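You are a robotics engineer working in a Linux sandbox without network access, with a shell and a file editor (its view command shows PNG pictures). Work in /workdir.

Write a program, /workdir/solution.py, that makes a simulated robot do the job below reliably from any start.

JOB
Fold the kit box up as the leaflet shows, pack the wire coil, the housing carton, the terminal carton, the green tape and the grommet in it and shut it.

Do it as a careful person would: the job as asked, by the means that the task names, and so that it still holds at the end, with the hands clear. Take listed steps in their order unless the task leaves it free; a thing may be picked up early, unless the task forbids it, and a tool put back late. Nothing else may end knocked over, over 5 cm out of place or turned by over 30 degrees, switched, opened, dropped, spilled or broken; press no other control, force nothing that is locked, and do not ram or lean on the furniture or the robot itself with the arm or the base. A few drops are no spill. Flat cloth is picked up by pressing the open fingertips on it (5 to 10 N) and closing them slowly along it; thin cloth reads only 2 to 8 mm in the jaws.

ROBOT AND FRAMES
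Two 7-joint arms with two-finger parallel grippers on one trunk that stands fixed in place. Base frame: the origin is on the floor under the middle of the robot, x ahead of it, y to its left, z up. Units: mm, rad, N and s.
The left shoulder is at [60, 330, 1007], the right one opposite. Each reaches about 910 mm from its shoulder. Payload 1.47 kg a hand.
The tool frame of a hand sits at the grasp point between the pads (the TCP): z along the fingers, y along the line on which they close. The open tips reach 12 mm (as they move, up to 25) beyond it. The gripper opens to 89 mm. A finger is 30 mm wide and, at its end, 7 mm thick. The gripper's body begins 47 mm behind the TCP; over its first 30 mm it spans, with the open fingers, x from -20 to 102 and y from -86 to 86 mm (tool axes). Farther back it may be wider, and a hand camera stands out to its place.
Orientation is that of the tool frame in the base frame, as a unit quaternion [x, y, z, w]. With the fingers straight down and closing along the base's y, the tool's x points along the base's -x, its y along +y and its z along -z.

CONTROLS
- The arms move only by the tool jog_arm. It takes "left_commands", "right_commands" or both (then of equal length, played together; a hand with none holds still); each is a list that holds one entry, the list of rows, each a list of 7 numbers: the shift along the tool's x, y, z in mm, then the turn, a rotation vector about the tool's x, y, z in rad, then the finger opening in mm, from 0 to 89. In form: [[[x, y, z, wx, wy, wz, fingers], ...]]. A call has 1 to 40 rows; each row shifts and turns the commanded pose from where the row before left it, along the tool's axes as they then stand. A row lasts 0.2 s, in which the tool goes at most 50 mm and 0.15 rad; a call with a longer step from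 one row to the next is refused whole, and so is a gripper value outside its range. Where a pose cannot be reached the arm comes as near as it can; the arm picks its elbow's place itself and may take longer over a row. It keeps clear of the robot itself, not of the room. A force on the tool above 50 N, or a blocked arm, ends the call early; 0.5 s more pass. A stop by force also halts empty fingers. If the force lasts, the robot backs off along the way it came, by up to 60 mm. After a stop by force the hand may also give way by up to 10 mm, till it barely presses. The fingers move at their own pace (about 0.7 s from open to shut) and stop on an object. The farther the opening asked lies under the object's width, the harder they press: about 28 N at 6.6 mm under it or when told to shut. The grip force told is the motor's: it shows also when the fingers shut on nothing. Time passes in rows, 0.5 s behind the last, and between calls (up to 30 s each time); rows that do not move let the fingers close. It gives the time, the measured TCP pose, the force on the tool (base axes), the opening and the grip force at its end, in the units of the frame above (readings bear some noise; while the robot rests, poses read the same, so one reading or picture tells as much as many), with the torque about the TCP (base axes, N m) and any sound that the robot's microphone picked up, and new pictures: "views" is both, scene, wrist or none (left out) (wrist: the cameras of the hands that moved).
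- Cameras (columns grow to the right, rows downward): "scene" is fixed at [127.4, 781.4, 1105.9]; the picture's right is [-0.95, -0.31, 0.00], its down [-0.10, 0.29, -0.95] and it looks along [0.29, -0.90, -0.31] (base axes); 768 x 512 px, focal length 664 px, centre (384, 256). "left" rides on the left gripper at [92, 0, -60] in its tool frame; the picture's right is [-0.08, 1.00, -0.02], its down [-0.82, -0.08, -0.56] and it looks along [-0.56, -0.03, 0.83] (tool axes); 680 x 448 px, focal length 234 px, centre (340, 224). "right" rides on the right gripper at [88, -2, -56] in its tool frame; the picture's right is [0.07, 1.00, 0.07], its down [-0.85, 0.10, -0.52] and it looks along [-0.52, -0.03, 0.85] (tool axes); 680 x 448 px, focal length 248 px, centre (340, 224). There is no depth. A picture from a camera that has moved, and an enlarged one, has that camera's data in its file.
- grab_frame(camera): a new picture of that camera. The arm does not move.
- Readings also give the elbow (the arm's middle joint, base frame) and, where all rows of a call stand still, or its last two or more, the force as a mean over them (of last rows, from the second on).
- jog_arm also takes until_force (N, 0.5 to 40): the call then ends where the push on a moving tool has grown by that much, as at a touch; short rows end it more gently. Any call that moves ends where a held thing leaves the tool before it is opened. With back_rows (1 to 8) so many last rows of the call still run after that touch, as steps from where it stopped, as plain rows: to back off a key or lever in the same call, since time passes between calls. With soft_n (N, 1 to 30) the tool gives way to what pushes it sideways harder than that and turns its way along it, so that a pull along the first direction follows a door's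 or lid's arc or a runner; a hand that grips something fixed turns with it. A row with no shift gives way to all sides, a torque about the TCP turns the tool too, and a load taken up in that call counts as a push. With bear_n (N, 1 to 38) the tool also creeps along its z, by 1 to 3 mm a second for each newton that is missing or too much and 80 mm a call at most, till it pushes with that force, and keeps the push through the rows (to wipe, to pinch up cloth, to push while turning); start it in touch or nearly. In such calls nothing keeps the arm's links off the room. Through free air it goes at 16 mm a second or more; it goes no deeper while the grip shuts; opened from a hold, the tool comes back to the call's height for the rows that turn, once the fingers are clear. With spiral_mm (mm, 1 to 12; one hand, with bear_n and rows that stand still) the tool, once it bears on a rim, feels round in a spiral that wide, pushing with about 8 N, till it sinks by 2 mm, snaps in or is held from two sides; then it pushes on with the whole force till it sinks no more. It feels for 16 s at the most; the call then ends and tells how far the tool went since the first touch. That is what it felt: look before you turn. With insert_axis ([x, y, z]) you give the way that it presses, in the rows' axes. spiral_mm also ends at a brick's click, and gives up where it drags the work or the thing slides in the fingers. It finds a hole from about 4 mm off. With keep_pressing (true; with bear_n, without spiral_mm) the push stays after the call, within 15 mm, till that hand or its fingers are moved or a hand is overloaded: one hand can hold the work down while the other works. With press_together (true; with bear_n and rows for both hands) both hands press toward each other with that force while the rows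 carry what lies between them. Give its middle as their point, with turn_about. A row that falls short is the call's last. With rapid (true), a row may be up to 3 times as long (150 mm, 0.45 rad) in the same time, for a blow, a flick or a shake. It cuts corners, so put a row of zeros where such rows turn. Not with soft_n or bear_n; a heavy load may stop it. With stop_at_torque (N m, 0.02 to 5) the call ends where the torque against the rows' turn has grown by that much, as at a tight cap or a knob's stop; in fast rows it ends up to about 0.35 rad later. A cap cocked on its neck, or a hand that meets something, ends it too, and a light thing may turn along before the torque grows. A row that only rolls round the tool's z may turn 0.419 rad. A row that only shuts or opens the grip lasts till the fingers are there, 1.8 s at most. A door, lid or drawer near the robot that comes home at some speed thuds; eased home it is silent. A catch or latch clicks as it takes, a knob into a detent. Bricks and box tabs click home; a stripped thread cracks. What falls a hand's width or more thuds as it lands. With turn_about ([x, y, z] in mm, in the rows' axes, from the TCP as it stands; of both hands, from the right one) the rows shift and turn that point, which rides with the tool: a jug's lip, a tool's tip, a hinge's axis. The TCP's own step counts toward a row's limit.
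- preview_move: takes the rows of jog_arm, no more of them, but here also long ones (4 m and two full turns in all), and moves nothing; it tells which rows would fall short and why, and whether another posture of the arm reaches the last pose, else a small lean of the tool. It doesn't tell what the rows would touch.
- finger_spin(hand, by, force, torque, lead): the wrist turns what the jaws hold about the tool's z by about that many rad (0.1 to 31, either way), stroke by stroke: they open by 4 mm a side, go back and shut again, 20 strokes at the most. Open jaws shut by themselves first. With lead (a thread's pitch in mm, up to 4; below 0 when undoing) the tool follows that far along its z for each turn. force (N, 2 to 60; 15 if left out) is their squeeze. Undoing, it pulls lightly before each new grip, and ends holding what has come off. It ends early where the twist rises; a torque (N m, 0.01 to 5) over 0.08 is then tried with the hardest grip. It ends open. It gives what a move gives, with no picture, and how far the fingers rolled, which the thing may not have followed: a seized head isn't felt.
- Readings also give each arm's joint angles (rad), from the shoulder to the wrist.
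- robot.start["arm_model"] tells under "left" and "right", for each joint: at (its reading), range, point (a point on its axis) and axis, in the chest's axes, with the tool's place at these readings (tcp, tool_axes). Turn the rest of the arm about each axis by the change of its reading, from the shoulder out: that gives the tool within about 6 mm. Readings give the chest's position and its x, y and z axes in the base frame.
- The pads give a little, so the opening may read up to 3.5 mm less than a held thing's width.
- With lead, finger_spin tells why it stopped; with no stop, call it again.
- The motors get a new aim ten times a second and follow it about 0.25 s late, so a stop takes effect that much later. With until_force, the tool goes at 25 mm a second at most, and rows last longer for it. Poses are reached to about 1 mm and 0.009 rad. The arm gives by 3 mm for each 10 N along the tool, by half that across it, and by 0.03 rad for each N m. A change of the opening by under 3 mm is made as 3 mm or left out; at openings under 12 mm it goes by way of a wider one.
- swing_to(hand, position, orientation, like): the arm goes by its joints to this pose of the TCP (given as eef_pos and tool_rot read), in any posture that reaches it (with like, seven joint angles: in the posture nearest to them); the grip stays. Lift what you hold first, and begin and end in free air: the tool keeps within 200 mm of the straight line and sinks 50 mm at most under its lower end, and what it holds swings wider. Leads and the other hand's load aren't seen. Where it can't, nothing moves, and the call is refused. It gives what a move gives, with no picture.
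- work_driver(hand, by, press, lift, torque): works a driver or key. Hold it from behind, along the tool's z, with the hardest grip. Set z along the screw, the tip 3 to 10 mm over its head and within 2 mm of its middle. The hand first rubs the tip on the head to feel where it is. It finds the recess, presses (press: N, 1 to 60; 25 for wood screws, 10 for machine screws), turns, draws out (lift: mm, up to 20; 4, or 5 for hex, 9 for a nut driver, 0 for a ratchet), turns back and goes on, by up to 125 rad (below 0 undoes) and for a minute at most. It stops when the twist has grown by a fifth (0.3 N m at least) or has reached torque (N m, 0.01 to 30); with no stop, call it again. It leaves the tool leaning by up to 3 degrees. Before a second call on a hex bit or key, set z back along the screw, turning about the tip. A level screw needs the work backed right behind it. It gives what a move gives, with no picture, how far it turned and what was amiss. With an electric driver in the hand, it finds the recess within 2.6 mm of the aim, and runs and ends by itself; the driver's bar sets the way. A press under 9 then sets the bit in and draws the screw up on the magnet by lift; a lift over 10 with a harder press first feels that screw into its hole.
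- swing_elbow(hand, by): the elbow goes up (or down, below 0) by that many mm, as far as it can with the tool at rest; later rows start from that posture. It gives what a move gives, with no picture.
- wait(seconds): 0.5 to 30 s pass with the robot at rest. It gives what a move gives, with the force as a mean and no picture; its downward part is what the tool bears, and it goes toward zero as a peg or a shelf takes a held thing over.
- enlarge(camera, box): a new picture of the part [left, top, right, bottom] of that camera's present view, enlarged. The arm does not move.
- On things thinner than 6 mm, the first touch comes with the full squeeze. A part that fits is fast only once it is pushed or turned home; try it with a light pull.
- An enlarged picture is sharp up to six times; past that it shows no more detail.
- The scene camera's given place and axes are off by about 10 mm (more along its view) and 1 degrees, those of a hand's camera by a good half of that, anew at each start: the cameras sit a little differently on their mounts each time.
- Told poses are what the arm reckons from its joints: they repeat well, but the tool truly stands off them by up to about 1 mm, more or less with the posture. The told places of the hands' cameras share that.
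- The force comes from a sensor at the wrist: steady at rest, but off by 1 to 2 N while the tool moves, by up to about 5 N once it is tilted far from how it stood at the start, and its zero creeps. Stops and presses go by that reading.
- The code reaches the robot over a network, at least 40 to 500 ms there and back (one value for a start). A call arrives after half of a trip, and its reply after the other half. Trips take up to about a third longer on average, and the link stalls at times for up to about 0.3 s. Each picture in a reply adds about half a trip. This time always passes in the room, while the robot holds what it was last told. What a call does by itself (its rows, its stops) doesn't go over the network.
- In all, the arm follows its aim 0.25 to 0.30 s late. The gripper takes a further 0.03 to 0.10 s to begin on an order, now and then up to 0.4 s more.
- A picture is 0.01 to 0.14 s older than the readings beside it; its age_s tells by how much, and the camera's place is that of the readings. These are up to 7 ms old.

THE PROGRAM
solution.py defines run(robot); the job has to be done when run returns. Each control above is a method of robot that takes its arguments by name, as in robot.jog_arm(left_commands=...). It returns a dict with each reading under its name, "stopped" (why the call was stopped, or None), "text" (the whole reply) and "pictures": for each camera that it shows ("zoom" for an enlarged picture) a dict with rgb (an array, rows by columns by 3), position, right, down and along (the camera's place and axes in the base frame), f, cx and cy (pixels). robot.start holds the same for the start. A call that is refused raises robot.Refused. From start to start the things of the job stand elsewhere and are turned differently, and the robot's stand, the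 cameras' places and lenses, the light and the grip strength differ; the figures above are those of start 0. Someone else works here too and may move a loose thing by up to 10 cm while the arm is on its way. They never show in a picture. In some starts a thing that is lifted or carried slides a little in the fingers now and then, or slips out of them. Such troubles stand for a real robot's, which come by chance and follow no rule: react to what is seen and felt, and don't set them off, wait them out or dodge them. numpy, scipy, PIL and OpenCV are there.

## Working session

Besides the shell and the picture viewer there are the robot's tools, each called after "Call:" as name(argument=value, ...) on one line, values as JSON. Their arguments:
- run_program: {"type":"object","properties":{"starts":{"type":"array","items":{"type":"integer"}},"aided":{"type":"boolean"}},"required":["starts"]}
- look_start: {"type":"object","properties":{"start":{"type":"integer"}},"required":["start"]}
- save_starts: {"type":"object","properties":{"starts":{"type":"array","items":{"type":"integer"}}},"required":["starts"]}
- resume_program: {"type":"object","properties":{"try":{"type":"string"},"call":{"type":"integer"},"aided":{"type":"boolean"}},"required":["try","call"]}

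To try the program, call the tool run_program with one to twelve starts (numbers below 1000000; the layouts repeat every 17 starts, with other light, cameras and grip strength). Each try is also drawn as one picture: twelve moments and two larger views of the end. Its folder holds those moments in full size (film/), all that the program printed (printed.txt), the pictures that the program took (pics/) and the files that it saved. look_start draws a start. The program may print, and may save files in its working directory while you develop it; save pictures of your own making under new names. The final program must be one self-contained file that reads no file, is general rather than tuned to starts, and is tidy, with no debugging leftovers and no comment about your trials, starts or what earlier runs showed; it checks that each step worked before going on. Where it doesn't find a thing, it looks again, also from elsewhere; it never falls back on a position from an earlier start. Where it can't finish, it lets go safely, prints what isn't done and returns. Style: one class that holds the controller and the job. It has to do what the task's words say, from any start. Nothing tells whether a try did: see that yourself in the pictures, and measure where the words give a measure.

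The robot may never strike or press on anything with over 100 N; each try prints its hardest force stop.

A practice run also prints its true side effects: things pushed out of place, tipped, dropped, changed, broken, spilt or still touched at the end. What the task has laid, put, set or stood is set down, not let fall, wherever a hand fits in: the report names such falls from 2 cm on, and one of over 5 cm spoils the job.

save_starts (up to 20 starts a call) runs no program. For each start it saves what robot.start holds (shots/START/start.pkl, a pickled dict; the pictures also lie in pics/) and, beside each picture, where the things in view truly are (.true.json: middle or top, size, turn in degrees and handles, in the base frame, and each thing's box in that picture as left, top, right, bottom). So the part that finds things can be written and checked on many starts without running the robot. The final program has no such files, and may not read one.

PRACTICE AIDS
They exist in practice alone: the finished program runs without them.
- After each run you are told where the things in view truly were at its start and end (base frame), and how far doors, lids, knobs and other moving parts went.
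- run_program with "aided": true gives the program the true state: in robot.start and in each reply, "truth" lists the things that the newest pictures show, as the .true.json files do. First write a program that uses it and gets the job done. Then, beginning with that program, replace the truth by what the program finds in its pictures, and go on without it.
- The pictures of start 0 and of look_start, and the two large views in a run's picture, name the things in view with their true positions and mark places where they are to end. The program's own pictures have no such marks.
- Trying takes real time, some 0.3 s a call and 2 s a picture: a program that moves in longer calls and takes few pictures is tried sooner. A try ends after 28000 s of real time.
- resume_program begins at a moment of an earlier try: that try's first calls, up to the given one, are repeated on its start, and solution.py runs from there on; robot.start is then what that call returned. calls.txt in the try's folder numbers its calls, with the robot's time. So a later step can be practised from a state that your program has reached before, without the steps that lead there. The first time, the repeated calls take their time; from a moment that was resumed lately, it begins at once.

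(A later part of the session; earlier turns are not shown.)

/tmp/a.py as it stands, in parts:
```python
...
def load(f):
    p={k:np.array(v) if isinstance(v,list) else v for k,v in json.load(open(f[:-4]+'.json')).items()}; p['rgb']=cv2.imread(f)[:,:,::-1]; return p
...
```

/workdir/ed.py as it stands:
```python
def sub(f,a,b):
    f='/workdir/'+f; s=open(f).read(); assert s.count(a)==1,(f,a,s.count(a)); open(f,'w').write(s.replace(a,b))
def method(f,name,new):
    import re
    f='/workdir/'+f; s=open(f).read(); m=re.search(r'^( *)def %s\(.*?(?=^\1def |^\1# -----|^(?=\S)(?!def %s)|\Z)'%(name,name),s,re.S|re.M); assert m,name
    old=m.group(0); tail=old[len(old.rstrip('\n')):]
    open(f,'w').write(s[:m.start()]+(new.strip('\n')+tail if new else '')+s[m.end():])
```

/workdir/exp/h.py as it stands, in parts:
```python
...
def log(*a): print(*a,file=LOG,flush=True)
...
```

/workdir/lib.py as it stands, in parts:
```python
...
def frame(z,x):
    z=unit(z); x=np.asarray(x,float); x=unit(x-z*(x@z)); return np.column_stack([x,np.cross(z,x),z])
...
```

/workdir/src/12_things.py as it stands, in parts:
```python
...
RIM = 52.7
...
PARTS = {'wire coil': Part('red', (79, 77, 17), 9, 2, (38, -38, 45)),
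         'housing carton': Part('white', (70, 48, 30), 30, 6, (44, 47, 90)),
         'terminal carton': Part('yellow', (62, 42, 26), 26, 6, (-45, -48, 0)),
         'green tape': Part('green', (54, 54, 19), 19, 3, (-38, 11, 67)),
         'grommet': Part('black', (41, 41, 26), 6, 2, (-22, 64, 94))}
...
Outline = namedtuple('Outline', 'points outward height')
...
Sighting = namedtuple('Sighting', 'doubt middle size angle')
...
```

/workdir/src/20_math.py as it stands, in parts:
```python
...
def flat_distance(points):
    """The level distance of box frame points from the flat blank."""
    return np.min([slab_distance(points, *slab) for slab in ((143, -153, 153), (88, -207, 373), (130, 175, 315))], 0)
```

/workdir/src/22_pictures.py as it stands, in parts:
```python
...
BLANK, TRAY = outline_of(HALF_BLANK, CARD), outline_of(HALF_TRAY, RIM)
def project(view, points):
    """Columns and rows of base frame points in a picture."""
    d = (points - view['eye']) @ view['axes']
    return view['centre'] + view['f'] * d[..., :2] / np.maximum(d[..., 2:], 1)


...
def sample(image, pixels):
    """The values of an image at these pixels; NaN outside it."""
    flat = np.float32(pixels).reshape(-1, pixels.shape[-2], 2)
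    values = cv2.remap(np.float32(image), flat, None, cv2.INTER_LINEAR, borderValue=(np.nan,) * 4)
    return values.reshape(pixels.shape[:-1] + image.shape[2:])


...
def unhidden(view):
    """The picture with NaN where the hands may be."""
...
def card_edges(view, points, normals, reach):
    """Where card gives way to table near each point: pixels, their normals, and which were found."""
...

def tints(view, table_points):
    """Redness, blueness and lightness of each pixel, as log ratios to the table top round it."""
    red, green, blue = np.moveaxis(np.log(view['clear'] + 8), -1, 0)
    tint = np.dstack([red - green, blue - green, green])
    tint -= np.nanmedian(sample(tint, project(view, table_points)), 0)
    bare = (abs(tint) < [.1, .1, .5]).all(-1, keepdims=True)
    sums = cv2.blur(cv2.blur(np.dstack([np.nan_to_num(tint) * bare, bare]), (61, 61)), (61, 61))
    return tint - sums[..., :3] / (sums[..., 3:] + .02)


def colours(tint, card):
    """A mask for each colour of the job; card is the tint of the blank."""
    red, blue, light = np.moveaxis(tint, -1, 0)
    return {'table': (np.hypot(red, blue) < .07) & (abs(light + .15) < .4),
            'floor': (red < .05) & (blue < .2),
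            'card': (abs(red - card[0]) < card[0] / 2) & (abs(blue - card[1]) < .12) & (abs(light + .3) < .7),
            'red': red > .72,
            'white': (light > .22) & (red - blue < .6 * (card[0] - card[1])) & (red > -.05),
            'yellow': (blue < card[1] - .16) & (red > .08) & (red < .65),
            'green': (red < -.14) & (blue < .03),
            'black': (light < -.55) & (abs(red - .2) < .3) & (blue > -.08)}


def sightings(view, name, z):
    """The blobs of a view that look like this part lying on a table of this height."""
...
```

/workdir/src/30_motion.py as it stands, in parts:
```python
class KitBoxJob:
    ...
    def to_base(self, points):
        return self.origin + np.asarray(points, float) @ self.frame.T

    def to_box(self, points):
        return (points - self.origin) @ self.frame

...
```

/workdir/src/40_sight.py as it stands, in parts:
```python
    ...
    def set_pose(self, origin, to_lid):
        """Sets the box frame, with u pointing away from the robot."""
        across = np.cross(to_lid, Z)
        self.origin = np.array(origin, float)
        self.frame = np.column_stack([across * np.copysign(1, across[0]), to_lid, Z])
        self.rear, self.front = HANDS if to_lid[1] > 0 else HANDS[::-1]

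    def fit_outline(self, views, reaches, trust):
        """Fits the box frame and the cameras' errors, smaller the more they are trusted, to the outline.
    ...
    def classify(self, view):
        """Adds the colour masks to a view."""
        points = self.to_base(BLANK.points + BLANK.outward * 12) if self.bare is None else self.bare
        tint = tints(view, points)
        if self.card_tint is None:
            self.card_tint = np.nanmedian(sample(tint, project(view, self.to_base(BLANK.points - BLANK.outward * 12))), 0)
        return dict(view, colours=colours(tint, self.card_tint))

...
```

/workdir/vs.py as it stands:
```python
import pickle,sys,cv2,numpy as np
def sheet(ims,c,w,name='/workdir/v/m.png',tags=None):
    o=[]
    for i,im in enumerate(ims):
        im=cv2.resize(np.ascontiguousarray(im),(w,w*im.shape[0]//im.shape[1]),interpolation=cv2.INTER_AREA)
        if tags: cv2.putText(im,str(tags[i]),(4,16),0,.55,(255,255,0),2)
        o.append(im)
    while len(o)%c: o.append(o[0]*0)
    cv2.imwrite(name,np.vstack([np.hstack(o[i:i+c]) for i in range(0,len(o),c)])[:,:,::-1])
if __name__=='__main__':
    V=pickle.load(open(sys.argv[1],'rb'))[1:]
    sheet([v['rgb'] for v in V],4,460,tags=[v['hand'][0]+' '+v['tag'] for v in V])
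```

Call:
run_program(starts=[20,29,35], aided=true)

```text
start 20: the program ran to its end; ended at 670 s after 292 calls; force stops 0; side effects: none; picture: runs/056_start20/film.png
truly, at the start (base frame, mm): kit box middle [632.0, -16.0, 739.0], turned 14.0 degrees; wire coil middle [782.0, -339.0, 746.0]; kit box inside top [632.0, -14.0, 741.0], turned 14.0 degrees; housing carton middle [647.0, 395.0, 754.0], turned -138.0 degrees; terminal carton middle [592.0, -336.0, 751.0], turned -95.0 degrees; green tape middle [503.0, -273.0, 747.0], turned -140.0 degrees; grommet middle [424.0, 349.0, 750.0], turned 51.0 degrees; kit box left back ear middle [489.0, 75.0, 739.0], turned to 0.0 degrees (shut 90.0, open 0.0); kit box left front ear middle [548.0, -163.0, 739.0], turned to -0.0 degrees (shut 90.0, open 0.0); kit box left lid wing middle [470.0, 194.0, 739.0], turned to 0.0 degrees (shut 90.0, open 0.0); kit box back wall middle [603.0, 103.0, 739.0], turned to -0.0 degrees (shut 90.0, open 0.0); kit box lid middle [575.0, 217.0, 739.0], turned to 0.0 degrees (shut 90.0, open 0.0); kit box left side middle [518.0, -44.0, 739.0], turned to 0.0 degrees (shut 90.0, open 0.0); kit box wall top middle [668.0, -163.0, 739.0], turned to -0.0 degrees (shut 90.0, open 0.0); kit box front wall middle [661.0, -135.0, 739.0], turned to -0.0 degrees (shut 90.0, open 0.0); kit box inner wall middle [675.0, -190.0, 739.0], turned to 0.0 degrees (shut 90.0, open 0.0)
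truly, at the end (base frame, mm): kit box middle [524.0, 37.0, 739.0], turned 6.0 degrees; wire coil middle [555.0, 12.0, 749.0]; kit box inside top [524.0, 38.0, 741.0], turned 6.0 degrees; housing carton middle [562.0, 89.0, 757.0], turned 96.0 degrees; terminal carton middle [485.0, -16.0, 754.0], turned -174.0 degrees; green tape middle [503.0, -273.0, 747.0], turned -140.0 degrees; grommet middle [419.0, 460.0, 750.0], turned 51.0 degrees; kit box lid flap middle [490.0, 366.0, 785.0], turned to 79.8 degrees (shut 90.0, open 0.0); kit box left lid wing middle [412.0, 266.0, 775.0], turned to 88.3 degrees (shut 90.0, open 0.0); kit box right lid wing middle [587.0, 284.0, 775.0], turned to 87.9 degrees (shut 90.0, open 0.0); kit box lid middle [500.0, 274.0, 755.0], turned to -1.6 degrees (shut 90.0, open 0.0); kit box wall top middle [533.0, -56.0, 790.0], turned to 89.8 degrees (shut 90.0, open 0.0); kit box front wall middle [534.0, -60.0, 765.0], turned to 89.4 degrees (shut 90.0, open 0.0); kit box inner wall middle [533.0, -53.0, 765.0], turned to 89.4 degrees (shut 90.0, open 0.0); kit box left side middle [433.0, 27.0, 765.0], turned to 90.4 degrees (shut 90.0, open 0.0); kit box back wall middle [511.0, 158.0, 742.0], turned to 7.3 degrees (shut 90.0, open 0.0)
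truly, parts that move: kit box left back ear turns from 90 (shut) to 0 (open) degrees: 0 at the start, -38.4 to 156.1 on the way, 87.6 at the end; kit box left front ear turns from 90 (shut) to 0 (open) degrees: -0 at the start, -38.4 to 153.3 on the way, 89.6 at the end; kit box left lid wing turns from 90 (shut) to 0 (open) degrees: 0 at the start, 0 to 148.4 on the way, 88.3 at the end; kit box back wall turns from 90 (shut) to 0 (open) degrees: -0 at the start, -0.1 to 7.3 on the way, 7.3 at the end; kit box lid turns from 90 (shut) to 0 (open) degrees: 0 at the start, -1.7 to 11.3 on the way, -1.6 at the end; kit box left side turns from 90 (shut) to 0 (open) degrees: 0 at the start, 0 to 149.1 on the way, 90.4 at the end; kit box wall top turns from 90 (shut) to 0 (open) degrees: -0 at the start, -0 to 96.8 on the way, 89.8 at the end; kit box front wall turns from 90 (shut) to 0 (open) degrees: -0 at the start, -0 to 90.5 on the way, 89.4 at the end
FAILED 291 RuntimeError('the terminal carton does not keep still') ['pack', 'insist', '<genexpr>', 'pack_part', 'g', 'inspect']
survey:33 lay_out:73 fold_sides:107 fold_front:152 fold_back:176 fold_lid:198 elbow -456

start 29: the program ran to its end; ended at 684 s after 296 calls; force stops 0; side effects: none; picture: runs/056_start29/film.png
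truly, at the start (base frame, mm): kit box middle [536.0, -253.0, 737.0], turned 13.0 degrees; wire coil middle [345.0, -465.0, 745.0]; kit box inside top [535.0, -252.0, 739.0], turned 13.0 degrees; housing carton middle [602.0, 209.0, 750.0], turned -44.0 degrees; terminal carton middle [444.0, -530.0, 749.0], turned -37.0 degrees; green tape middle [588.0, -518.0, 745.0], turned 155.0 degrees; grommet middle [760.0, 51.0, 749.0], turned -28.0 degrees; kit box lid middle [483.0, -20.0, 737.0], turned to 0.0 degrees (shut 90.0, open 0.0); kit box left front ear middle [449.0, -399.0, 737.0], turned to -0.0 degrees (shut 90.0, open 0.0); kit box lid flap middle [458.0, 89.0, 737.0], turned to 0.0 degrees (shut 90.0, open 0.0); kit box left lid wing middle [377.0, -41.0, 737.0], turned to 0.0 degrees (shut 90.0, open 0.0); kit box left side middle [422.0, -280.0, 737.0], turned to 0.0 degrees (shut 90.0, open 0.0); kit box right lid wing middle [586.0, 7.0, 737.0], turned to 0.0 degrees (shut 90.0, open 0.0); kit box front wall middle [563.0, -373.0, 737.0], turned to -0.0 degrees (shut 90.0, open 0.0); kit box wall top middle [569.0, -401.0, 737.0], turned to -0.0 degrees (shut 90.0, open 0.0); kit box inner wall middle [576.0, -429.0, 737.0], turned to 0.0 degrees (shut 90.0, open 0.0)
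truly, at the end (base frame, mm): kit box middle [470.0, -127.0, 737.0], turned -3.0 degrees; wire coil middle [500.0, -159.0, 748.0]; kit box inside top [470.0, -126.0, 739.0], turned -3.0 degrees; housing carton middle [516.0, -82.0, 753.0], turned -93.0 degrees; terminal carton middle [420.0, -171.0, 752.0], turned -3.0 degrees; green tape middle [588.0, -518.0, 745.0], turned 155.0 degrees; grommet middle [760.0, 51.0, 749.0], turned -28.0 degrees; kit box lid flap middle [487.0, 202.0, 790.0], turned to 79.7 degrees (shut 90.0, open 0.0); kit box wall top middle [465.0, -221.0, 788.0], turned to 92.4 degrees (shut 90.0, open 0.0); kit box front wall middle [465.0, -224.0, 763.0], turned to 89.5 degrees (shut 90.0, open 0.0); kit box inner wall middle [465.0, -217.0, 763.0], turned to 86.8 degrees (shut 90.0, open 0.0); kit box left lid wing middle [395.0, 116.0, 777.0], turned to 88.2 degrees (shut 90.0, open 0.0); spray bottle middle [808.0, 314.0, 871.0], turned -46.0 degrees; kit box right lid wing middle [570.0, 107.0, 777.0], turned to 88.2 degrees (shut 90.0, open 0.0); kit box lid middle [482.0, 110.0, 757.0], turned to -1.5 degrees (shut 90.0, open 0.0); kit box left side middle [379.0, -122.0, 763.0], turned to 90.3 degrees (shut 90.0, open 0.0)
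truly, parts that move: kit box lid turns from 90 (shut) to 0 (open) degrees: 0 at the start, -1.7 to 11.2 on the way, -1.5 at the end; kit box left front ear turns from 90 (shut) to 0 (open) degrees: -0 at the start, -39.2 to 153.8 on the way, 89.6 at the end; kit box lid flap turns from 90 (shut) to 0 (open) degrees: 0 at the start, -31.4 to 134.8 on the way, 79.7 at the end; kit box left lid wing turns from 90 (shut) to 0 (open) degrees: 0 at the start, 0 to 148.2 on the way, 88.2 at the end; kit box left side turns from 90 (shut) to 0 (open) degrees: 0 at the start, 0 to 149.3 on the way, 90.3 at the end; kit box right lid wing turns from 90 (shut) to 0 (open) degrees: 0 at the start, 0 to 148.2 on the way, 88.2 at the end; kit box front wall turns from 90 (shut) to 0 (open) degrees: -0 at the start, -0 to 90.4 on the way, 89.5 at the end; kit box wall top turns from 90 (shut) to 0 (open) degrees: -0 at the start, -0 to 97.2 on the way, 92.4 at the end
FAILED 295 RuntimeError('the terminal carton does not keep still') ['pack', 'insist', '<genexpr>', 'pack_part', 'g', 'inspect']
survey:32 lay_out:69 fold_sides:104 fold_front:143 fold_back:177 fold_lid:199 elbow -512

start 35: the program ran to its end; ended at 782 s after 290 calls; force stops 0; side effects: none; picture: runs/056_start35/film.png
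truly, at the start (base frame, mm): kit box middle [516.0, -93.0, 744.0], turned 45.0 degrees; wire coil middle [699.0, -403.0, 751.0]; kit box inside top [515.0, -92.0, 746.0], turned 45.0 degrees; housing carton middle [433.0, -319.0, 758.0], turned 107.0 degrees; terminal carton middle [460.0, 356.0, 756.0], turned -65.0 degrees; green tape middle [466.0, -395.0, 752.0], turned -146.0 degrees; grommet middle [595.0, 370.0, 755.0], turned -174.0 degrees; kit box right back ear middle [514.0, 76.0, 744.0], turned to 0.0 degrees (shut 90.0, open 0.0); kit box back wall middle [430.0, -6.0, 744.0], turned to -0.0 degrees (shut 90.0, open 0.0); kit box right lid wing middle [422.0, 155.0, 744.0], turned to 0.0 degrees (shut 90.0, open 0.0); kit box lid middle [348.0, 77.0, 744.0], turned to -0.0 degrees (shut 90.0, open 0.0); kit box left front ear middle [518.0, -263.0, 744.0], turned to -0.0 degrees (shut 90.0, open 0.0); kit box right side middle [600.0, -11.0, 744.0], turned to 0.0 degrees (shut 90.0, open 0.0); kit box left side middle [433.0, -175.0, 744.0], turned to 0.0 degrees (shut 90.0, open 0.0); kit box left back ear middle [347.0, -88.0, 744.0], turned to 0.0 degrees (shut 90.0, open 0.0); kit box left lid wing middle [270.0, 5.0, 744.0], turned to 0.0 degrees (shut 90.0, open 0.0)
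truly, at the end (base frame, mm): kit box middle [500.0, -96.0, 744.0], turned 11.0 degrees; wire coil middle [544.0, -126.0, 754.0]; kit box inside top [500.0, -94.0, 746.0], turned 11.0 degrees; housing carton middle [536.0, -43.0, 761.0], turned -80.0 degrees; terminal carton middle [466.0, -152.0, 759.0], turned -169.0 degrees; green tape middle [460.0, -93.0, 755.0], turned -60.0 degrees; grommet middle [468.0, -37.0, 758.0], turned 101.0 degrees; kit box wall top middle [518.0, -188.0, 795.0], turned to 88.5 degrees (shut 90.0, open 0.0); kit box front wall middle [518.0, -191.0, 770.0], turned to 89.4 degrees (shut 90.0, open 0.0); kit box lid flap middle [516.0, -179.0, 776.0], turned to 87.7 degrees (shut 90.0, open 0.0); kit box inner wall middle [517.0, -184.0, 770.0], turned to 90.7 degrees (shut 90.0, open 0.0); kit box lid middle [498.0, -89.0, 796.0], turned to 91.9 degrees (shut 90.0, open 0.0); kit box left lid wing middle [413.0, -109.0, 776.0], turned to 88.0 degrees (shut 90.0, open 0.0); kit box left side middle [410.0, -113.0, 770.0], turned to 90.0 degrees (shut 90.0, open 0.0); kit box right lid wing middle [585.0, -76.0, 776.0], turned to 88.0 degrees (shut 90.0, open 0.0); kit box right side middle [590.0, -78.0, 770.0], turned to 90.1 degrees (shut 90.0, open 0.0)
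truly, parts that move: kit box right back ear turns from 90 (shut) to 0 (open) degrees: 0 at the start, -57.1 to 154.3 on the way, 87.7 at the end; kit box back wall turns from 90 (shut) to 0 (open) degrees: -0 at the start, -0 to 87.4 on the way, 87.4 at the end; kit box right lid wing turns from 90 (shut) to 0 (open) degrees: 0 at the start, -0.3 to 146.9 on the way, 88 at the end; kit box lid turns from 90 (shut) to 0 (open) degrees: -0 at the start, -1.9 to 92 on the way, 91.9 at the end; kit box left front ear turns from 90 (shut) to 0 (open) degrees: -0 at the start, -44.3 to 153 on the way, 89.6 at the end; kit box right side turns from 90 (shut) to 0 (open) degrees: 0 at the start, 0 to 153.9 on the way, 90.1 at the end; kit box left side turns from 90 (shut) to 0 (open) degrees: 0 at the start, 0 to 150.5 on the way, 90 at the end; kit box left back ear turns from 90 (shut) to 0 (open) degrees: 0 at the start, -44.2 to 157.3 on the way, 89.5 at the end
survey:32 lay_out:58 fold_sides:95 fold_front:134 fold_back:158 fold_lid:181 pack:265 shut:286 let_go:289 elbow -468
```

```bash
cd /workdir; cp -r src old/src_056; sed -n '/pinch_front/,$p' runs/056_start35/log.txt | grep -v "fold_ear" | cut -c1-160
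```

```text
141 t343     pinch_front r (-0.5 -92.0 14.7) F(-0.2 -0.1 0.0) w9.7/28  
144 t354   wait  -0.38 0.11 -0.23 l (58.4 61.6 20.1) F(-0.5 0.2 -0.3) w0.0/22  
146 t359   wait  0.07 0.08 -0.04 l (58.5 126.0 80.4) F(0.1 -0.0 -0.1) w0.0/23  
149 t368   wait  0.63 0.39 0.13 l (-56.3 60.8 21.8) F(0.4 0.4 0.3) w0.0/23  
151 t373   wait  -0.05 -0.01 -0.32 l (-57.1 126.0 82.0) F(0.1 -0.1 -0.3) w0.0/22  
154 t383     pinch_card l (0.1 320.8 157.5) F(0.6 -0.3 -0.6) w2.9/25 lid -2 box 2.0 -4.5 0.2 T22
157 t398   wait  1.13 0.96 -1.51 l (1.1 75.0 252.7) F(1.1 0.7 -1.5) w3.2/25 lid 8 flap -2 box 2.4 1.5 0.3 T1
158 t402 == fold_back flap -0 box 2.7 1.3 -0.0
159 t403     fold_wing l (0.5 382.8 227.3) F(0.4 0.1 -0.3) w60.0/0  
160 t408     pinch_card l (-115.5 267.5 112.4) F(0.1 0.8 0.6) w2.9/25  box 3.5 0.3 -0.2
161 t413     fold_wing l (-60.6 259.8 124.1) F(-0.1 -0.2 0.9) w3.2/25 lw 147 lid 2 flap -27 box 1.7 0.7 0.2 T1
162 t424   wait  0.31 0.06 0.36 l (-60.7 259.9 123.9) F(0.3 0.0 0.3) w3.2/26 flap -29 box 1.6 0.9 0.4
163 t429     fold_wing l (-78.3 276.4 222.5) F(0.4 0.2 0.1) w23.9/0 lw 88 flap -14 
164 t431     fold_wing l (0.1 394.9 215.2) F(0.2 -0.0 0.0) w23.9/0  
165 t435     pinch_card l (116.9 267.8 111.2) F(0.2 -1.0 -0.4) w2.9/25  box 2.6 1.5 -0.2
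166 t440     fold_wing l (62.3 262.8 123.1) F(3.2 1.8 3.0) w3.6/25 lid 5 flap -32 rw 146 box 1.4 -0.4 1.2 T1
167 t451   wait  3.27 2.84 3.10 l (62.3 262.0 123.3) F(3.9 3.5 3.0) w3.6/25 lid 3 box 1.5 -1.4 1.3 T1
168 t456     fold_wing l (79.8 276.4 222.4) F(0.0 0.1 0.1) w23.9/0 flap -15 rw 88 box 2.5 1.3 0.2
169 t458     fold_flap l (1.4 414.0 214.5) F(0.4 -0.1 0.3) w23.9/0  
170 t462     pinch_card l (-0.1 305.7 136.4) F(0.7 -0.0 0.2) w3.2/25 lid -1 flap 0 
171 t469     fold_flap l (0.3 319.8 23.8) F(0.9 3.3 0.9) w3.2/25 flap 135 
172 t478   wait  0.36 2.78 0.87 l (0.3 320.0 23.1) F(0.4 2.7 0.7) w3.2/25  
173 t480     fold_flap l (0.3 253.3 179.2) F(-0.4 2.3 2.1) w2.9/25 lid 4 flap 80 
174 t484   wait  0.01 2.61 2.40 l (0.6 253.8 178.7) F(0.1 2.5 2.4) w2.9/25  
175 t487     fold_flap l (0.4 284.8 181.8) F(0.8 -0.3 0.3) w23.9/0 lid -1 
181 t498   fit_outline  0.76 in 91 top 88 box -0.0 -0.1 0.2
181 t498 == fold_lid  
185 t505   inspect wire coil [ 698. -402.] [83. 79.] d0.2 err [-0.6  0.7]   
189 t514   take wire coil [ 7.3 29.8 26.9] room30 w17.3 r (150.1 -310.6 1.8) F(-0.5 -0.4 0.3) w14.1/15  
193 t525   set_down  True dz-0.6 r (17.5 -17.2 4.3) F(-0.6 -0.3 0.7) w14.1/15  
195 t529   transfer wire coil True [ 544. -126.] [83. 79.] d0.2 err [0.4 0.1]  r (16.1 -17.2 68.8) F(-0.7 -0.3 0.3) w22.0/0  
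198 t533   fit_outline  0.85  
198 t533   in_slot wire coil True [ 38.  -37.5  10.8]  
201 t538   inspect housing carton [ 569. -395.] [66. 45.] d0.3 err [-0.8  0.1]   
205 t548   take housing carton [ 0.   0.  29.4] room23 w45.3 r (13.1 -306.3 6.0) F(-0.1 -0.6 0.6) w44.5/18  
209 t562   set_down  True dz0.1 r (45.5 45.5 8.8) F(-0.3 -0.3 0.7) w44.5/18 BW 9 
211 t565   transfer housing carton True [534. -42.] [66. 45.] d0.3 err [-1.7  1.2]  r (44.9 46.0 75.8) F(-0.4 -0.2 0.2) w52.4/0  
214 t571   fit_outline  0.73  
214 t571   in_slot housing carton True [45.  45.4 17.8]  
218 t578   inspect terminal carton [460. 355.] [60. 41.] d0.2 err [ 0.2 -0.7]   
222 t589   take terminal carton [ 0.   0.  29.8] room21 w40.8 l (45.9 449.7 6.9) F(0.3 -0.1 0.3) w38.8/14  
226 t604   set_down  True dz1.1 l (-45.8 -48.3 9.8) F(0.3 -0.2 0.4) w38.8/15  
228 t607   transfer terminal carton True [ 465. -152.] [60. 41.] d0.2 err [-2.   0.4]  l (-45.7 -48.3 75.3) F(0.2 0.1 0.1) w46.7/0  
231 t612   fit_outline  0.93  box 0.2 0.8 -0.2
231 t612   in_slot terminal carton True [-42.9 -48.   15.8]  
236 t621   inspect green tape [ 465. -395.] [55. 54.] d0.1 err [-0.8  0.5]   
239 t630   take green tape [ 0.   0.  25.1] room55 w54.3 r (-91.8 -286.8 3.4) F(-0.7 -0.4 0.6) w53.2/17  
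243 t640   set_down  True dz1.0 r (-39.5 10.9 6.7) F(-0.6 -0.9 0.5) w53.2/16  
245 t644   transfer green tape True [461. -93.] [55. 54.] d0.1 err [ 0.6 -0.1]  r (-39.7 11.5 73.1) F(-0.6 -0.5 0.1) w61.6/0  
248 t648   fit_outline  0.74  
248 t648   in_slot green tape True [-38.9  10.7  11.8]  
252 t655   inspect grommet [595. 370.] [41. 41.] d0.0 err [ 0.2 -0.5]   
256 t664   take grommet [ 0.   0.  25.7] room29 w41.1 l (180.8 440.2 2.3) F(0.3 -0.6 0.3) w41.2/16  
260 t676   set_down  True dz0.5 l (-20.7 63.5 5.3) F(-0.2 0.0 0.5) w41.2/16  
262 t680   transfer grommet True [467. -37.] [41. 41.] d0.0 err [-1.4 -0.5]  l (-21.2 63.9 71.2) F(-0.1 0.0 -0.2) w49.2/0  
265 t684   fit_outline  0.94  
265 t684   in_slot grommet True [-20.2  64.6  14.8]  
265 t684 == pack  
269 t693   fit_outline  0.73  
271 t700     press r (-1.8 -98.4 52.0) F(-0.1 -0.7 15.2) w0.0/22  
273 t707     shut_lid l (-1.4 252.4 141.5) F(0.3 0.0 0.0) w0.0/22 lid 3 
274 t709     shut_lid l (-1.1 104.4 120.7) F(0.2 1.0 0.4) w0.0/22 BW 87 lid 8 
275 t718   wait  0.50 0.71 0.17 l (-1.4 104.7 120.8) F(0.4 0.6 0.3) w0.0/22  
276 t720     shut_lid l (-1.0 31.7 189.3) F(0.4 0.9 0.2) w0.0/22 lid 27 
277 t726     shut_lid l (-2.0 -51.0 79.9) F(0.2 2.0 3.6) w0.0/22 lid 83 flap 104 
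278 t728     release r (14.0 -102.5 82.9) F(-1.2 -0.1 -0.1) w4.0/0 lid 85 flap 93 
279 t731     shut_lid r (13.5 -161.6 82.9) F(-0.8 -0.3 -0.4) w4.0/0  
280 t733     shut_lid l (-1.9 -54.1 59.3) F(0.5 0.2 1.0) w0.0/22 lid 92 flap 88 
281 t742   wait  0.61 -0.19 0.59 l (-1.9 -54.0 59.4) F(0.6 -0.0 0.6) w0.0/22  
282 t744     shut_lid l (-1.7 -53.4 118.7) F(0.5 -0.4 0.1) w0.0/23  
286 t754   fit_outline  0.73  box -0.4 -0.2 0.2
286 t754 == shut  
289 t760 == let_go  
290 t782   wait  0.18 -0.26 0.61 l (72.1 481.3 305.8) F(0.2 -0.1 0.6) w88.7/0  
```

View /workdir/runs/056_start35/film.png

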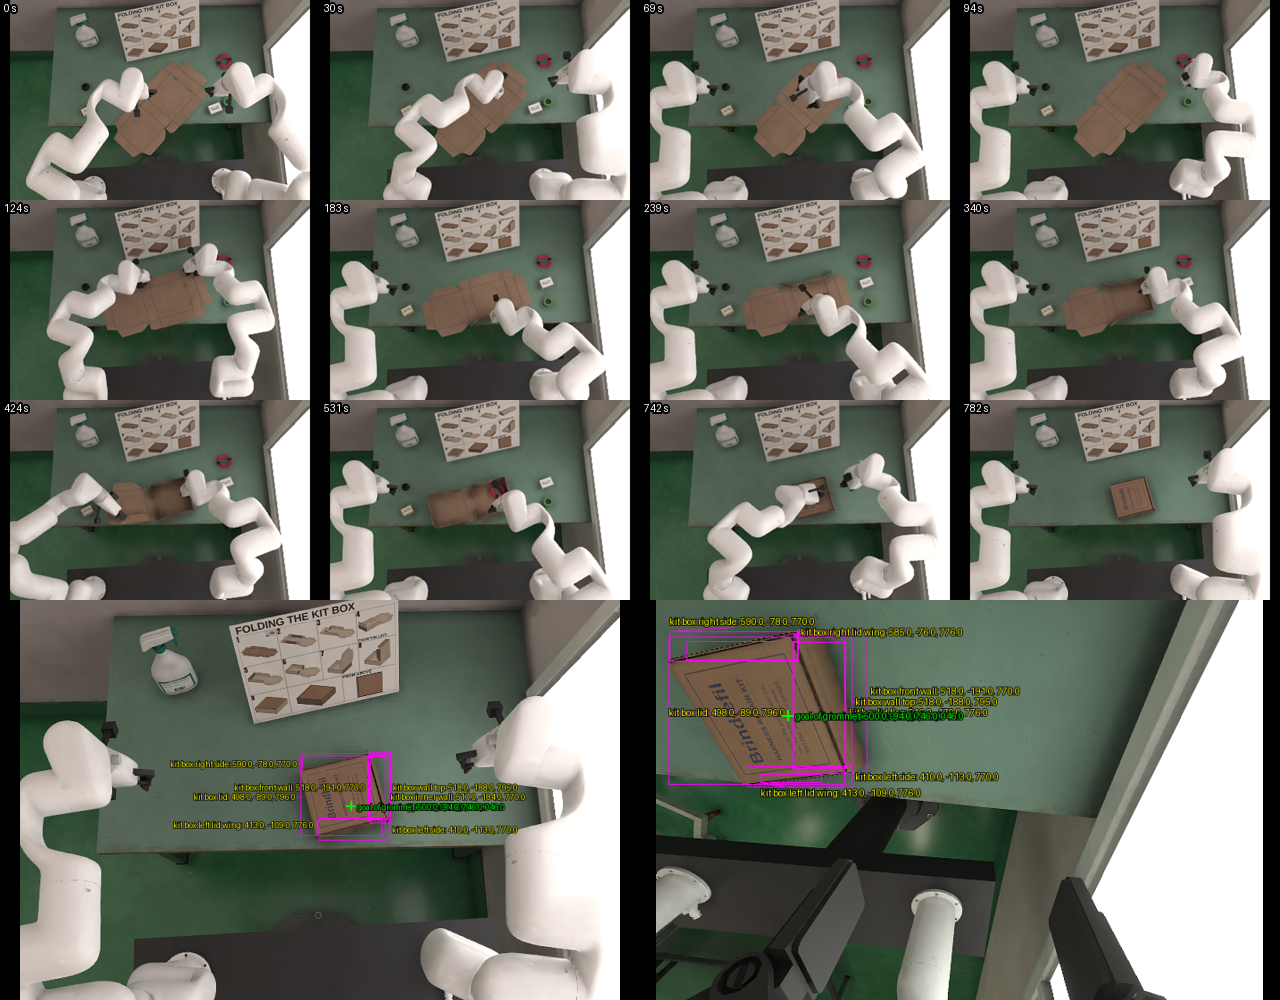

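```bash
cd /workdir; for s in 20 29; do echo "## $s"; sed -n '/pinch_front/,$p' runs/056_start$s/log.txt | grep -E "pinch_card|==|take|set_down|in_slot|fit_out|seek|!|BW" | cut -c1-140 | head -42; done
```

```text
## 20
172 t384     pinch_card l (0.1 320.3 159.0) F(-0.1 0.1 0.5) w2.8/18 lid -2 box 0.0 -6.1 -0.1 T22
176 t404 == fold_back flap -0 box -0.0 -0.1 0.0
178 t408     pinch_card l (-115.7 267.2 112.9) F(-0.6 0.1 0.4) w2.8/18  
183 t434     pinch_card l (116.6 267.5 113.3) F(-0.9 -1.4 0.3) w2.8/18  
188 t460     pinch_card l (0.2 306.7 137.5) F(0.2 2.2 2.0) w3.2/18 lid -1 flap -0 box -0.5 -0.0 0.0
198 t492   fit_outline  0.78  
198 t492 == fold_lid  
201 t497   inspect wire coil [ 781. -339.] [76. 73.] d0.2 err [-1.1  0.1]  BW 7 
205 t507   take wire coil [-2.4 28.3 28.1] room23 w16.0 r (221.9 -371.0 3.2) F(0.0 -0.8 -0.1) w14.0/12  
209 t515   set_down  True dz-0.6 r (173.1 -361.9 3.0) F(0.3 -0.1 0.9) w13.5/13  
218 t530   take wire coil [ 2.8 28.2 26.8] room31 w16.0 r (174.4 -347.0 2.2) F(0.3 -0.2 0.5) w14.0/12  
222 t540   set_down  True dz-0.0 r (18.0 -17.2 4.8) F(-0.3 -0.5 1.3) w14.0/12  
227 t547   fit_outline  0.78  
227 t547   in_slot wire coil True [ 29.7 -28.   10.6]  
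235 t564   take housing carton [ 0.   0.  28.5] room13 w51.9 l (197.9 344.0 6.7) F(-1.4 0.0 3.1) w50.5/12  
239 t575   set_down  True dz1.2 l (44.0 46.9 9.8) F(-0.5 0.1 0.6) w50.5/12  
244 t582   fit_outline  1.00  
244 t582   in_slot housing carton True [42.8 49.  18.6]  
252 t597   take terminal carton [ 0.   0.  29.8] room34 w40.2 r (29.6 -376.3 5.7) F(0.3 -0.3 0.2) w39.2/13  
256 t607   set_down  True dz0.2 r (-43.5 -48.2 8.9) F(0.2 -0.4 0.2) w39.2/13  
261 t614   fit_outline  0.82  
261 t614   in_slot terminal carton False [-42.9 -48.5  15.6]  
267 t620   seek terminal carton  
273 t628   seek terminal carton  
279 t635   seek terminal carton  
285 t642   seek terminal carton  
291 t649   seek terminal carton  
## 29
173 t402     pinch_card l (-0.4 320.8 159.5) F(0.2 0.9 0.9) w2.8/25 lid -2 box 1.6 -6.8 0.1 T22
177 t421 == fold_back  box 1.4 -0.4 0.1
179 t425     pinch_card l (-116.0 267.5 113.3) F(-0.0 0.5 -0.1) w2.8/25  
184 t452     pinch_card l (116.3 266.9 113.2) F(0.2 1.0 0.8) w2.8/25  
189 t478     pinch_card l (0.2 305.8 138.1) F(0.4 0.5 0.4) w3.1/25 lid -1 flap -0 
199 t511   fit_outline  0.96 top 92 box -0.4 -0.2 0.3
199 t511 == fold_lid  
206 t523   take wire coil [12.6 29.4 26.9] room70 w18.0 r (-95.7 -314.9 2.5) F(0.4 -0.4 -0.1) w14.7/16  
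210 t532   set_down  True dz0.3 r (16.3 -15.2 5.3) F(0.3 -0.1 0.3) w14.3/15  
215 t540   fit_outline  0.98  
215 t540   in_slot wire coil True [ 31.6 -30.4  11.9]  
224 t559   take housing carton [ 0.   0.  29.6] room7 w44.1 l (179.2 382.9 6.3) F(0.2 0.2 -0.1) w43.8/20 BW 9 
228 t570   set_down  True dz1.0 l (44.0 45.9 9.8) F(0.6 0.8 -0.1) w43.8/20  
233 t577   fit_outline  0.79  
233 t577   in_slot housing carton True [43.9 47.  16.9]  
241 t592   take terminal carton [ 0.   0.  29.8] room55 w40.5 r (-2.9 -404.2 6.2) F(0.3 -0.2 0.4) w38.8/18  
245 t601   set_down  True dz0.8 r (-45.6 -47.5 9.5) F(0.5 -0.1 -0.5) w38.8/18  
250 t608   fit_outline  0.88  
250 t608   in_slot terminal carton False [-47.6 -46.8  15.9]  
259 t618   seek terminal carton  
268 t629   seek terminal carton  
277 t640   seek terminal carton  
286 t652   seek terminal carton  
295 t663   seek terminal carton  
```

```bash
cd /workdir && cat > boxv.py <<'E'
from dev import *
def crop(v,half=130,z=20,px=300):
    g=np.stack(np.meshgrid(np.linspace(half,-half,px),np.linspace(half,-half,px),z,indexing='ij'),-1)[:,:,0]
    return np.nan_to_num(sample(v['rgb'],project(v,v['origin']+g@v['frame'].T))).astype(np.uint8)
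if __name__=='__main__':
    ims=[];tags=[]
    for a in sys.argv[1:]:
        r,ns=a.split(':'); V=pickle.load(open(f'runs/{r}/views.pkl','rb'))
        for n in ns.split(','):
            v=min(V,key=lambda v:abs(v['n']-int(n))); ims.append(crop(v)); tags.append('%s %d'%(r[9:],v['n']))
    sheet(ims,min(4,len(ims)),300,tags=tags)
E
grep in_slot runs/056_start{20,29}/log.txt | cut -c1-100; python3 boxv.py 056_start35:181,214,265,286 056_start20:$(grep "in_slot term" runs/056_start20/log.txt | cut -d' ' -f1),198 056_start29:$(grep "in_slot term" runs/056_start29/log.txt | cut -d' ' -f1),199
```

```text
runs/056_start20/log.txt:227 t547   in_slot wire coil True [ 29.7 -28.   10.6]  
runs/056_start20/log.txt:244 t582   in_slot housing carton True [42.8 49.  18.6]  
runs/056_start20/log.txt:261 t614   in_slot terminal carton False [-42.9 -48.5  15.6]  
runs/056_start29/log.txt:215 t540   in_slot wire coil True [ 31.6 -30.4  11.9]  
runs/056_start29/log.txt:233 t577   in_slot housing carton True [43.9 47.  16.9]  
runs/056_start29/log.txt:250 t608   in_slot terminal carton False [-47.6 -46.8  15.9]  
```

View /workdir/v/m.png

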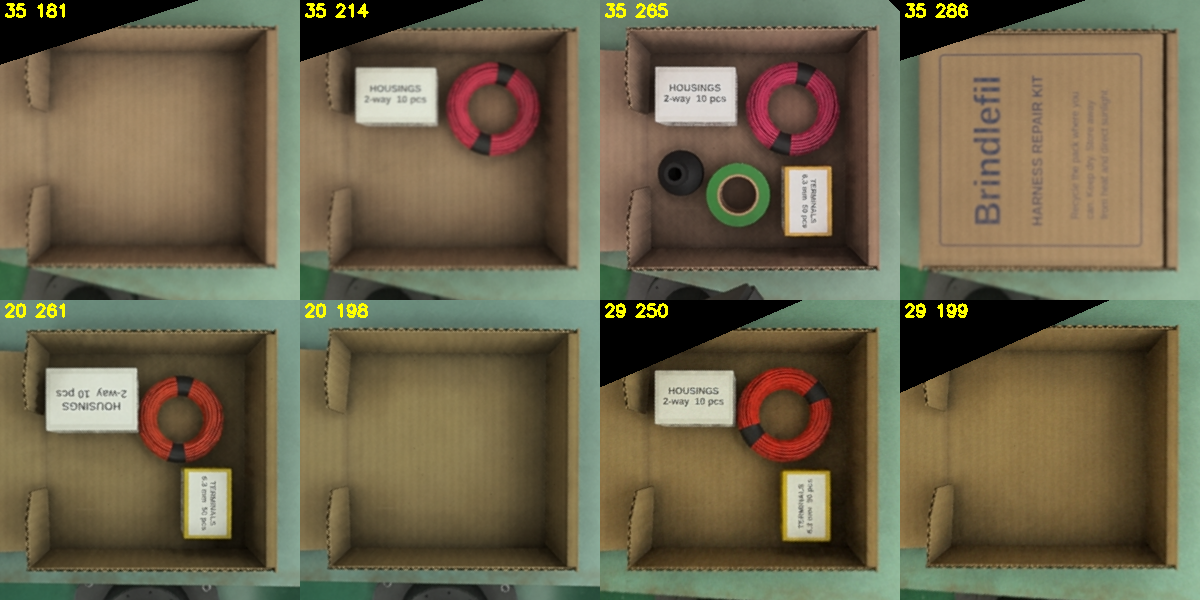

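```bash
cd /workdir && cat >> dev.py <<'E'
def load(run,step):
    j=KitBoxJob.__new__(KitBoxJob); d=pickle.load(open(f'/workdir/runs/{run}/state_{step}.pkl','rb'))
    j.__dict__.update(d,outline=Outline(*d['outline']),parts={k:Sighting(*v) for k,v in d['parts'].items()}); return j
def views(run):
    return [dict(v,clear=unhidden(v)) for v in pickle.load(open(f'/workdir/runs/{run}/views.pkl','rb'))]
PAL={'table':(0,70,60),'card':(120,80,40),'red':(255,0,0),'white':(255,255,255),'yellow':(255,255,0),'green':(0,255,0),'black':(80,80,255)}
def paint(v):
    im=np.zeros_like(v['rgb'])
    for k,c in PAL.items(): im[v['colours'][k]]=c
    return im
E
cat > t20.py <<'E'
from boxv import *
ims=[]
for run,ns in (('056_start35',(231,265)),('056_start20',(261,)),('056_start29',(250,))):
    j=load(run,'fold_lid'); print(run,j.card_tint)
    for v in views(run):
        if v['n'] in ns:
            j.set_pose(v['origin'],v['frame'][:,1]); v=j.classify(v); t=tints(v,j.bare)
            print(v['n'],*[sample(t,project(v,j.to_base([p])))[0] for p in ((0,0,3),(-70,40,3),(0,-82,3),(-45,-60,26),(-20,200,20))])
            ims.append(crop(dict(v,rgb=paint(v))))
            for n in PARTS:
                for s in sightings(v,n,j.origin[2]):
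                    if n in v['truth']: print('  ',n,'%.1f'%s.doubt,(s.middle-v['truth'][n]['centre'])[:2],np.round(s.size))
sheet(ims,4,300)
E
python3 t20.py
```

```text
056_start35 [ 0.37 -0.03 -0.02]
231 [ 0.39 -0.04 -0.27] [ 0.38 -0.02 -0.45] [ 0.39 -0.05 -1.15] [0.18 0.1  0.34] [ 0.37 -0.05 -0.08]
   wire coil 1.5 [ 0.49 -1.56] [86. 82.]
   housing carton 0.8 [ 0.7  -0.47] [67. 46.]
265 [ 0.39 -0.03 -0.48] [ 0.36 -0.03 -0.68] [ 0.38 -0.05 -1.15] [0.19 0.1  0.34] [ 0.37 -0.05 -0.09]
   wire coil 1.5 [ 0.3 -1.1] [86. 82.]
   housing carton 0.9 [ 0.92 -0.21] [67. 46.]
   green tape 0.8 [-0.38 -0.84] [54. 54.]
056_start20 [ 0.35 -0.27 -0.09]
261 [ 0.37 -0.04 -0.47] [-0.    0.    0.01] [ 0.02  0.02 -0.86] [-0.12  0.29  0.62] [ 0. -0. -0.]
   wire coil 1.4 [-0.16 -1.45] [72. 71.]
   grommet 1.6 [   4.15 -353.92] [36. 32.]
056_start29 [ 0.44 -0.27 -0.14]
250 [ 0.5  -0.27 -0.91] [ 0.4  -0.25 -0.47] [ 0.43 -0.32 -1.32] [0.21 0.06 0.18] [ 0.38 -0.32 -0.45]
```

View /workdir/v/m.png

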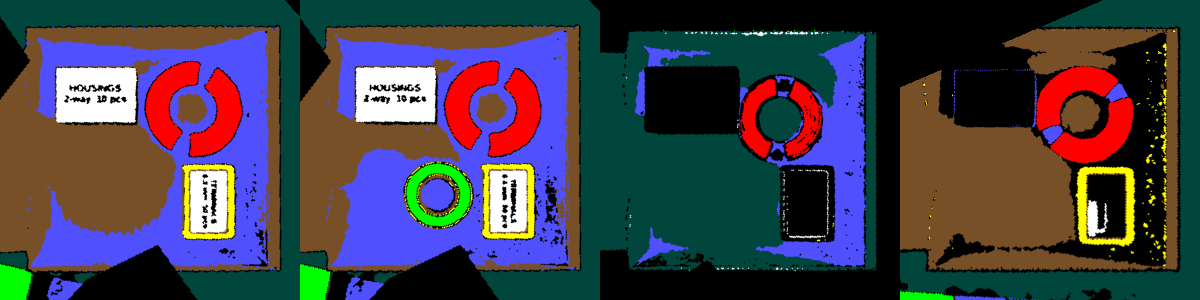

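```bash
cd /workdir; python3 - <<'E'
from ed import *
f='src/22_pictures.py'
method(f,'tints','''
def tints(view, table_points):
    """Redness, blueness and lightness of each pixel, as log ratios to the table top round it, or to card in its shade."""
    red, green, blue = np.moveaxis(np.log(view['clear'] + 8), -1, 0)
    tint = np.dstack([red - green, blue - green, green])
    tint -= np.nanmedian(sample(tint, project(view, table_points)), 0)
    bare = (abs(tint) < [.1, .1, .5]).all(-1)
    card = (abs(tint - [.42, -.25, -.7]) < [.17, .28, .8]).all(-1)
    weight = np.float32(np.dstack([bare, bare, bare | card]))
    total, count = (cv2.blur(cv2.blur(image, (61, 61)), (61, 61)) for image in (np.nan_to_num(tint) * weight, weight))
    return tint - total / (count + .02)
''')
method(f,'colours','''
def colours(tint, card):
    """A mask for each colour of the job; card is the tint of the blank."""
    red, blue, light = np.moveaxis(tint, -1, 0)
    grey = red - blue < .6 * (card[0] - card[1])
    return {'table': (np.hypot(red, blue) < .07) & (abs(light + .15) < .4),
            'floor': (red < .05) & (blue < .2),
            'card': (abs(red - card[0]) < card[0] / 2) & (abs(blue - card[1] + .03) < .15) & (abs(light + .3) < .9),
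            'red': red > .72,
            'white': (light > .22) & grey & (red > -.05),
            'yellow': (blue < card[1] - .16) & (red > .08) & (red < .65) & (light > -.35),
            'green': (red < -.14) & (blue < .03),
            'black': (light < -.5) & grey & (red > -.1) & (blue > -.08)}
''')
f='src/40_sight.py'
sub(f,"""        points = self.to_base(BLANK.points + BLANK.outward * 12) if self.bare is None else self.bare
        tint = tints(view, points)
""","""        points = self.to_base(BLANK.points + BLANK.outward * 15) if self.bare is None else self.bare
        tint = tints(view, points[flat_distance(self.to_box(points)) > 5])
""")
E
python3 t20.py; cat > t21.py <<'E'
from boxv import *
for run in ('056_start35','056_start20','056_start29'):
    j=load(run,'fold_lid')
    for v in views(run):
        if len(v['outline'][0])!=len(TRAY.points) or np.linalg.norm((v['eye']-v['origin'])[:2])>30: continue
        j.set_pose(v['origin'],v['frame'][:,1]); m=j.fit_outline([v],(12,6,3,2),100)[0]
        P=j.to_base(TRAY.points+Z*RIM); N=TRAY.outward@j.frame.T; px,ac,fd=card_edges(v,P,N,5); r=np.sum((px-project(v,P))*ac,1)
        print(run[4:],v['n'],v['hand'][0],'%.2f'%m,*['%.2f:%+.1f~%.1f'%(fd[k].mean(),np.median(r[k&fd]),np.std(r[k&fd])) for k in (TRAY.outward[:,0]<-.5,TRAY.outward[:,0]>.5,TRAY.outward[:,1]<-.5)])
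E
python3 t21.py
```

```text
056_start35 [ 0.37 -0.03 -0.02]
231 [ 0.39 -0.04  0.1 ] [ 0.38 -0.02  0.04] [ 0.39 -0.05 -0.32] [0.18 0.1  1.22] [ 0.37 -0.05  0.05]
   wire coil 0.7 [ 0.49 -1.58] [86. 82.]
   housing carton 0.5 [-0.2 -1.1] [69. 50.]
   terminal carton 0.3 [-0.56 -0.91] [62. 43.]
265 [ 0.39 -0.03  0.16] [ 0.36 -0.03  0.11] [ 0.38 -0.05 -0.32] [0.19 0.1  1.26] [ 0.37 -0.05  0.05]
   wire coil 0.7 [ 0.3 -1.1] [86. 82.]
   housing carton 0.5 [-0.31 -0.77] [69. 50.]
   terminal carton 0.4 [-0.4  -0.93] [63. 44.]
   green tape 0.2 [-0.37 -0.83] [54. 54.]
   grommet 0.7 [-0.74 -1.15] [38. 38.]
056_start20 [ 0.35 -0.27 -0.09]
261 [ 0.37 -0.04 -0.44] [-0.    0.    0.01] [ 0.02  0.02 -0.73] [-0.12  0.29  0.65] [ 0. -0. -0.]
   wire coil 0.7 [-0.32 -1.51] [76. 75.]
   housing carton 1.0 [-0.87 -0.9 ] [78. 54.]
   terminal carton 0.6 [-0.52 -1.12] [63. 44.]
056_start29 [ 0.44 -0.27 -0.14]
250 [ 0.5  -0.27 -0.21] [ 0.4  -0.25  0.07] [ 0.43 -0.32 -0.65] [0.21 0.06 0.8 ] [ 0.38 -0.32  0.03]
   wire coil 0.9 [-0.01 -0.28] [87. 85.]
   terminal carton 1.0 [-0.02 -0.21] [61. 43.]
start35 181 r 0.76 1.00:-0.3~0.3 0.51:-2.7~0.5 1.00:-0.0~0.1
start35 198 r 0.85 1.00:-0.5~0.3 0.65:-1.6~0.6 1.00:-0.0~0.2
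start35 214 r 0.73 1.00:-0.2~0.3 0.62:-2.4~0.5 1.00:-0.0~0.2
start35 231 l 0.93 0.59:-1.0~0.4 1.00:-0.5~0.4 1.00:-0.1~0.1
start35 248 r 0.74 1.00:-0.3~0.3 0.59:-2.3~0.5 1.00:-0.0~0.2
start35 265 l 0.94 0.59:-1.0~0.4 1.00:-0.4~0.4 1.00:-0.1~0.1
start35 269 r 0.73 1.00:-0.3~0.3 0.62:-2.5~0.5 1.00:-0.0~0.2
start35 286 r 0.73 1.00:-0.2~0.3 0.62:-3.0~0.4 1.00:-0.0~0.1
start20 198 r 0.78 0.78:-1.7~0.3 1.00:-0.3~0.3 1.00:-0.1~0.1
start20 227 r 0.78 0.76:-1.7~0.3 1.00:-0.4~0.3 1.00:-0.1~0.1
start20 244 l 1.00 1.00:-0.6~0.3 1.00:-0.5~0.4 1.00:-0.1~0.1
start20 261 r 0.82 0.76:-1.6~0.3 1.00:-0.4~0.3 1.00:-0.1~0.1
start29 199 r 0.96 1.00:-0.5~0.3 0.43:-1.0~0.4 1.00:-0.0~0.2
start29 215 r 0.98 1.00:-0.5~0.3 0.49:-0.8~0.3 1.00:-0.0~0.2
start29 233 l 0.79 0.57:-1.7~0.3 1.00:-0.3~0.3 1.00:-0.1~0.1
start29 250 r 0.88 1.00:-0.3~0.3 0.49:-1.5~0.4 1.00:-0.0~0.2
start29 256 r 1.00 1.00:-0.5~0.2 1.00:-0.3~0.2 1.00:-0.0~0.1
start29 265 r 1.00 1.00:-0.4~0.1 1.00:-0.3~0.2 1.00:+0.0~0.1
start29 274 r 1.00 1.00:-0.4~0.1 1.00:-0.3~0.2 1.00:-0.0~0.1
start29 283 r 1.00 1.00:-0.5~0.2 1.00:-0.3~0.2 1.00:-0.0~0.1
start29 292 r 1.00 1.00:-0.4~0.2 1.00:-0.3~0.2 1.00:-0.0~0.1
```

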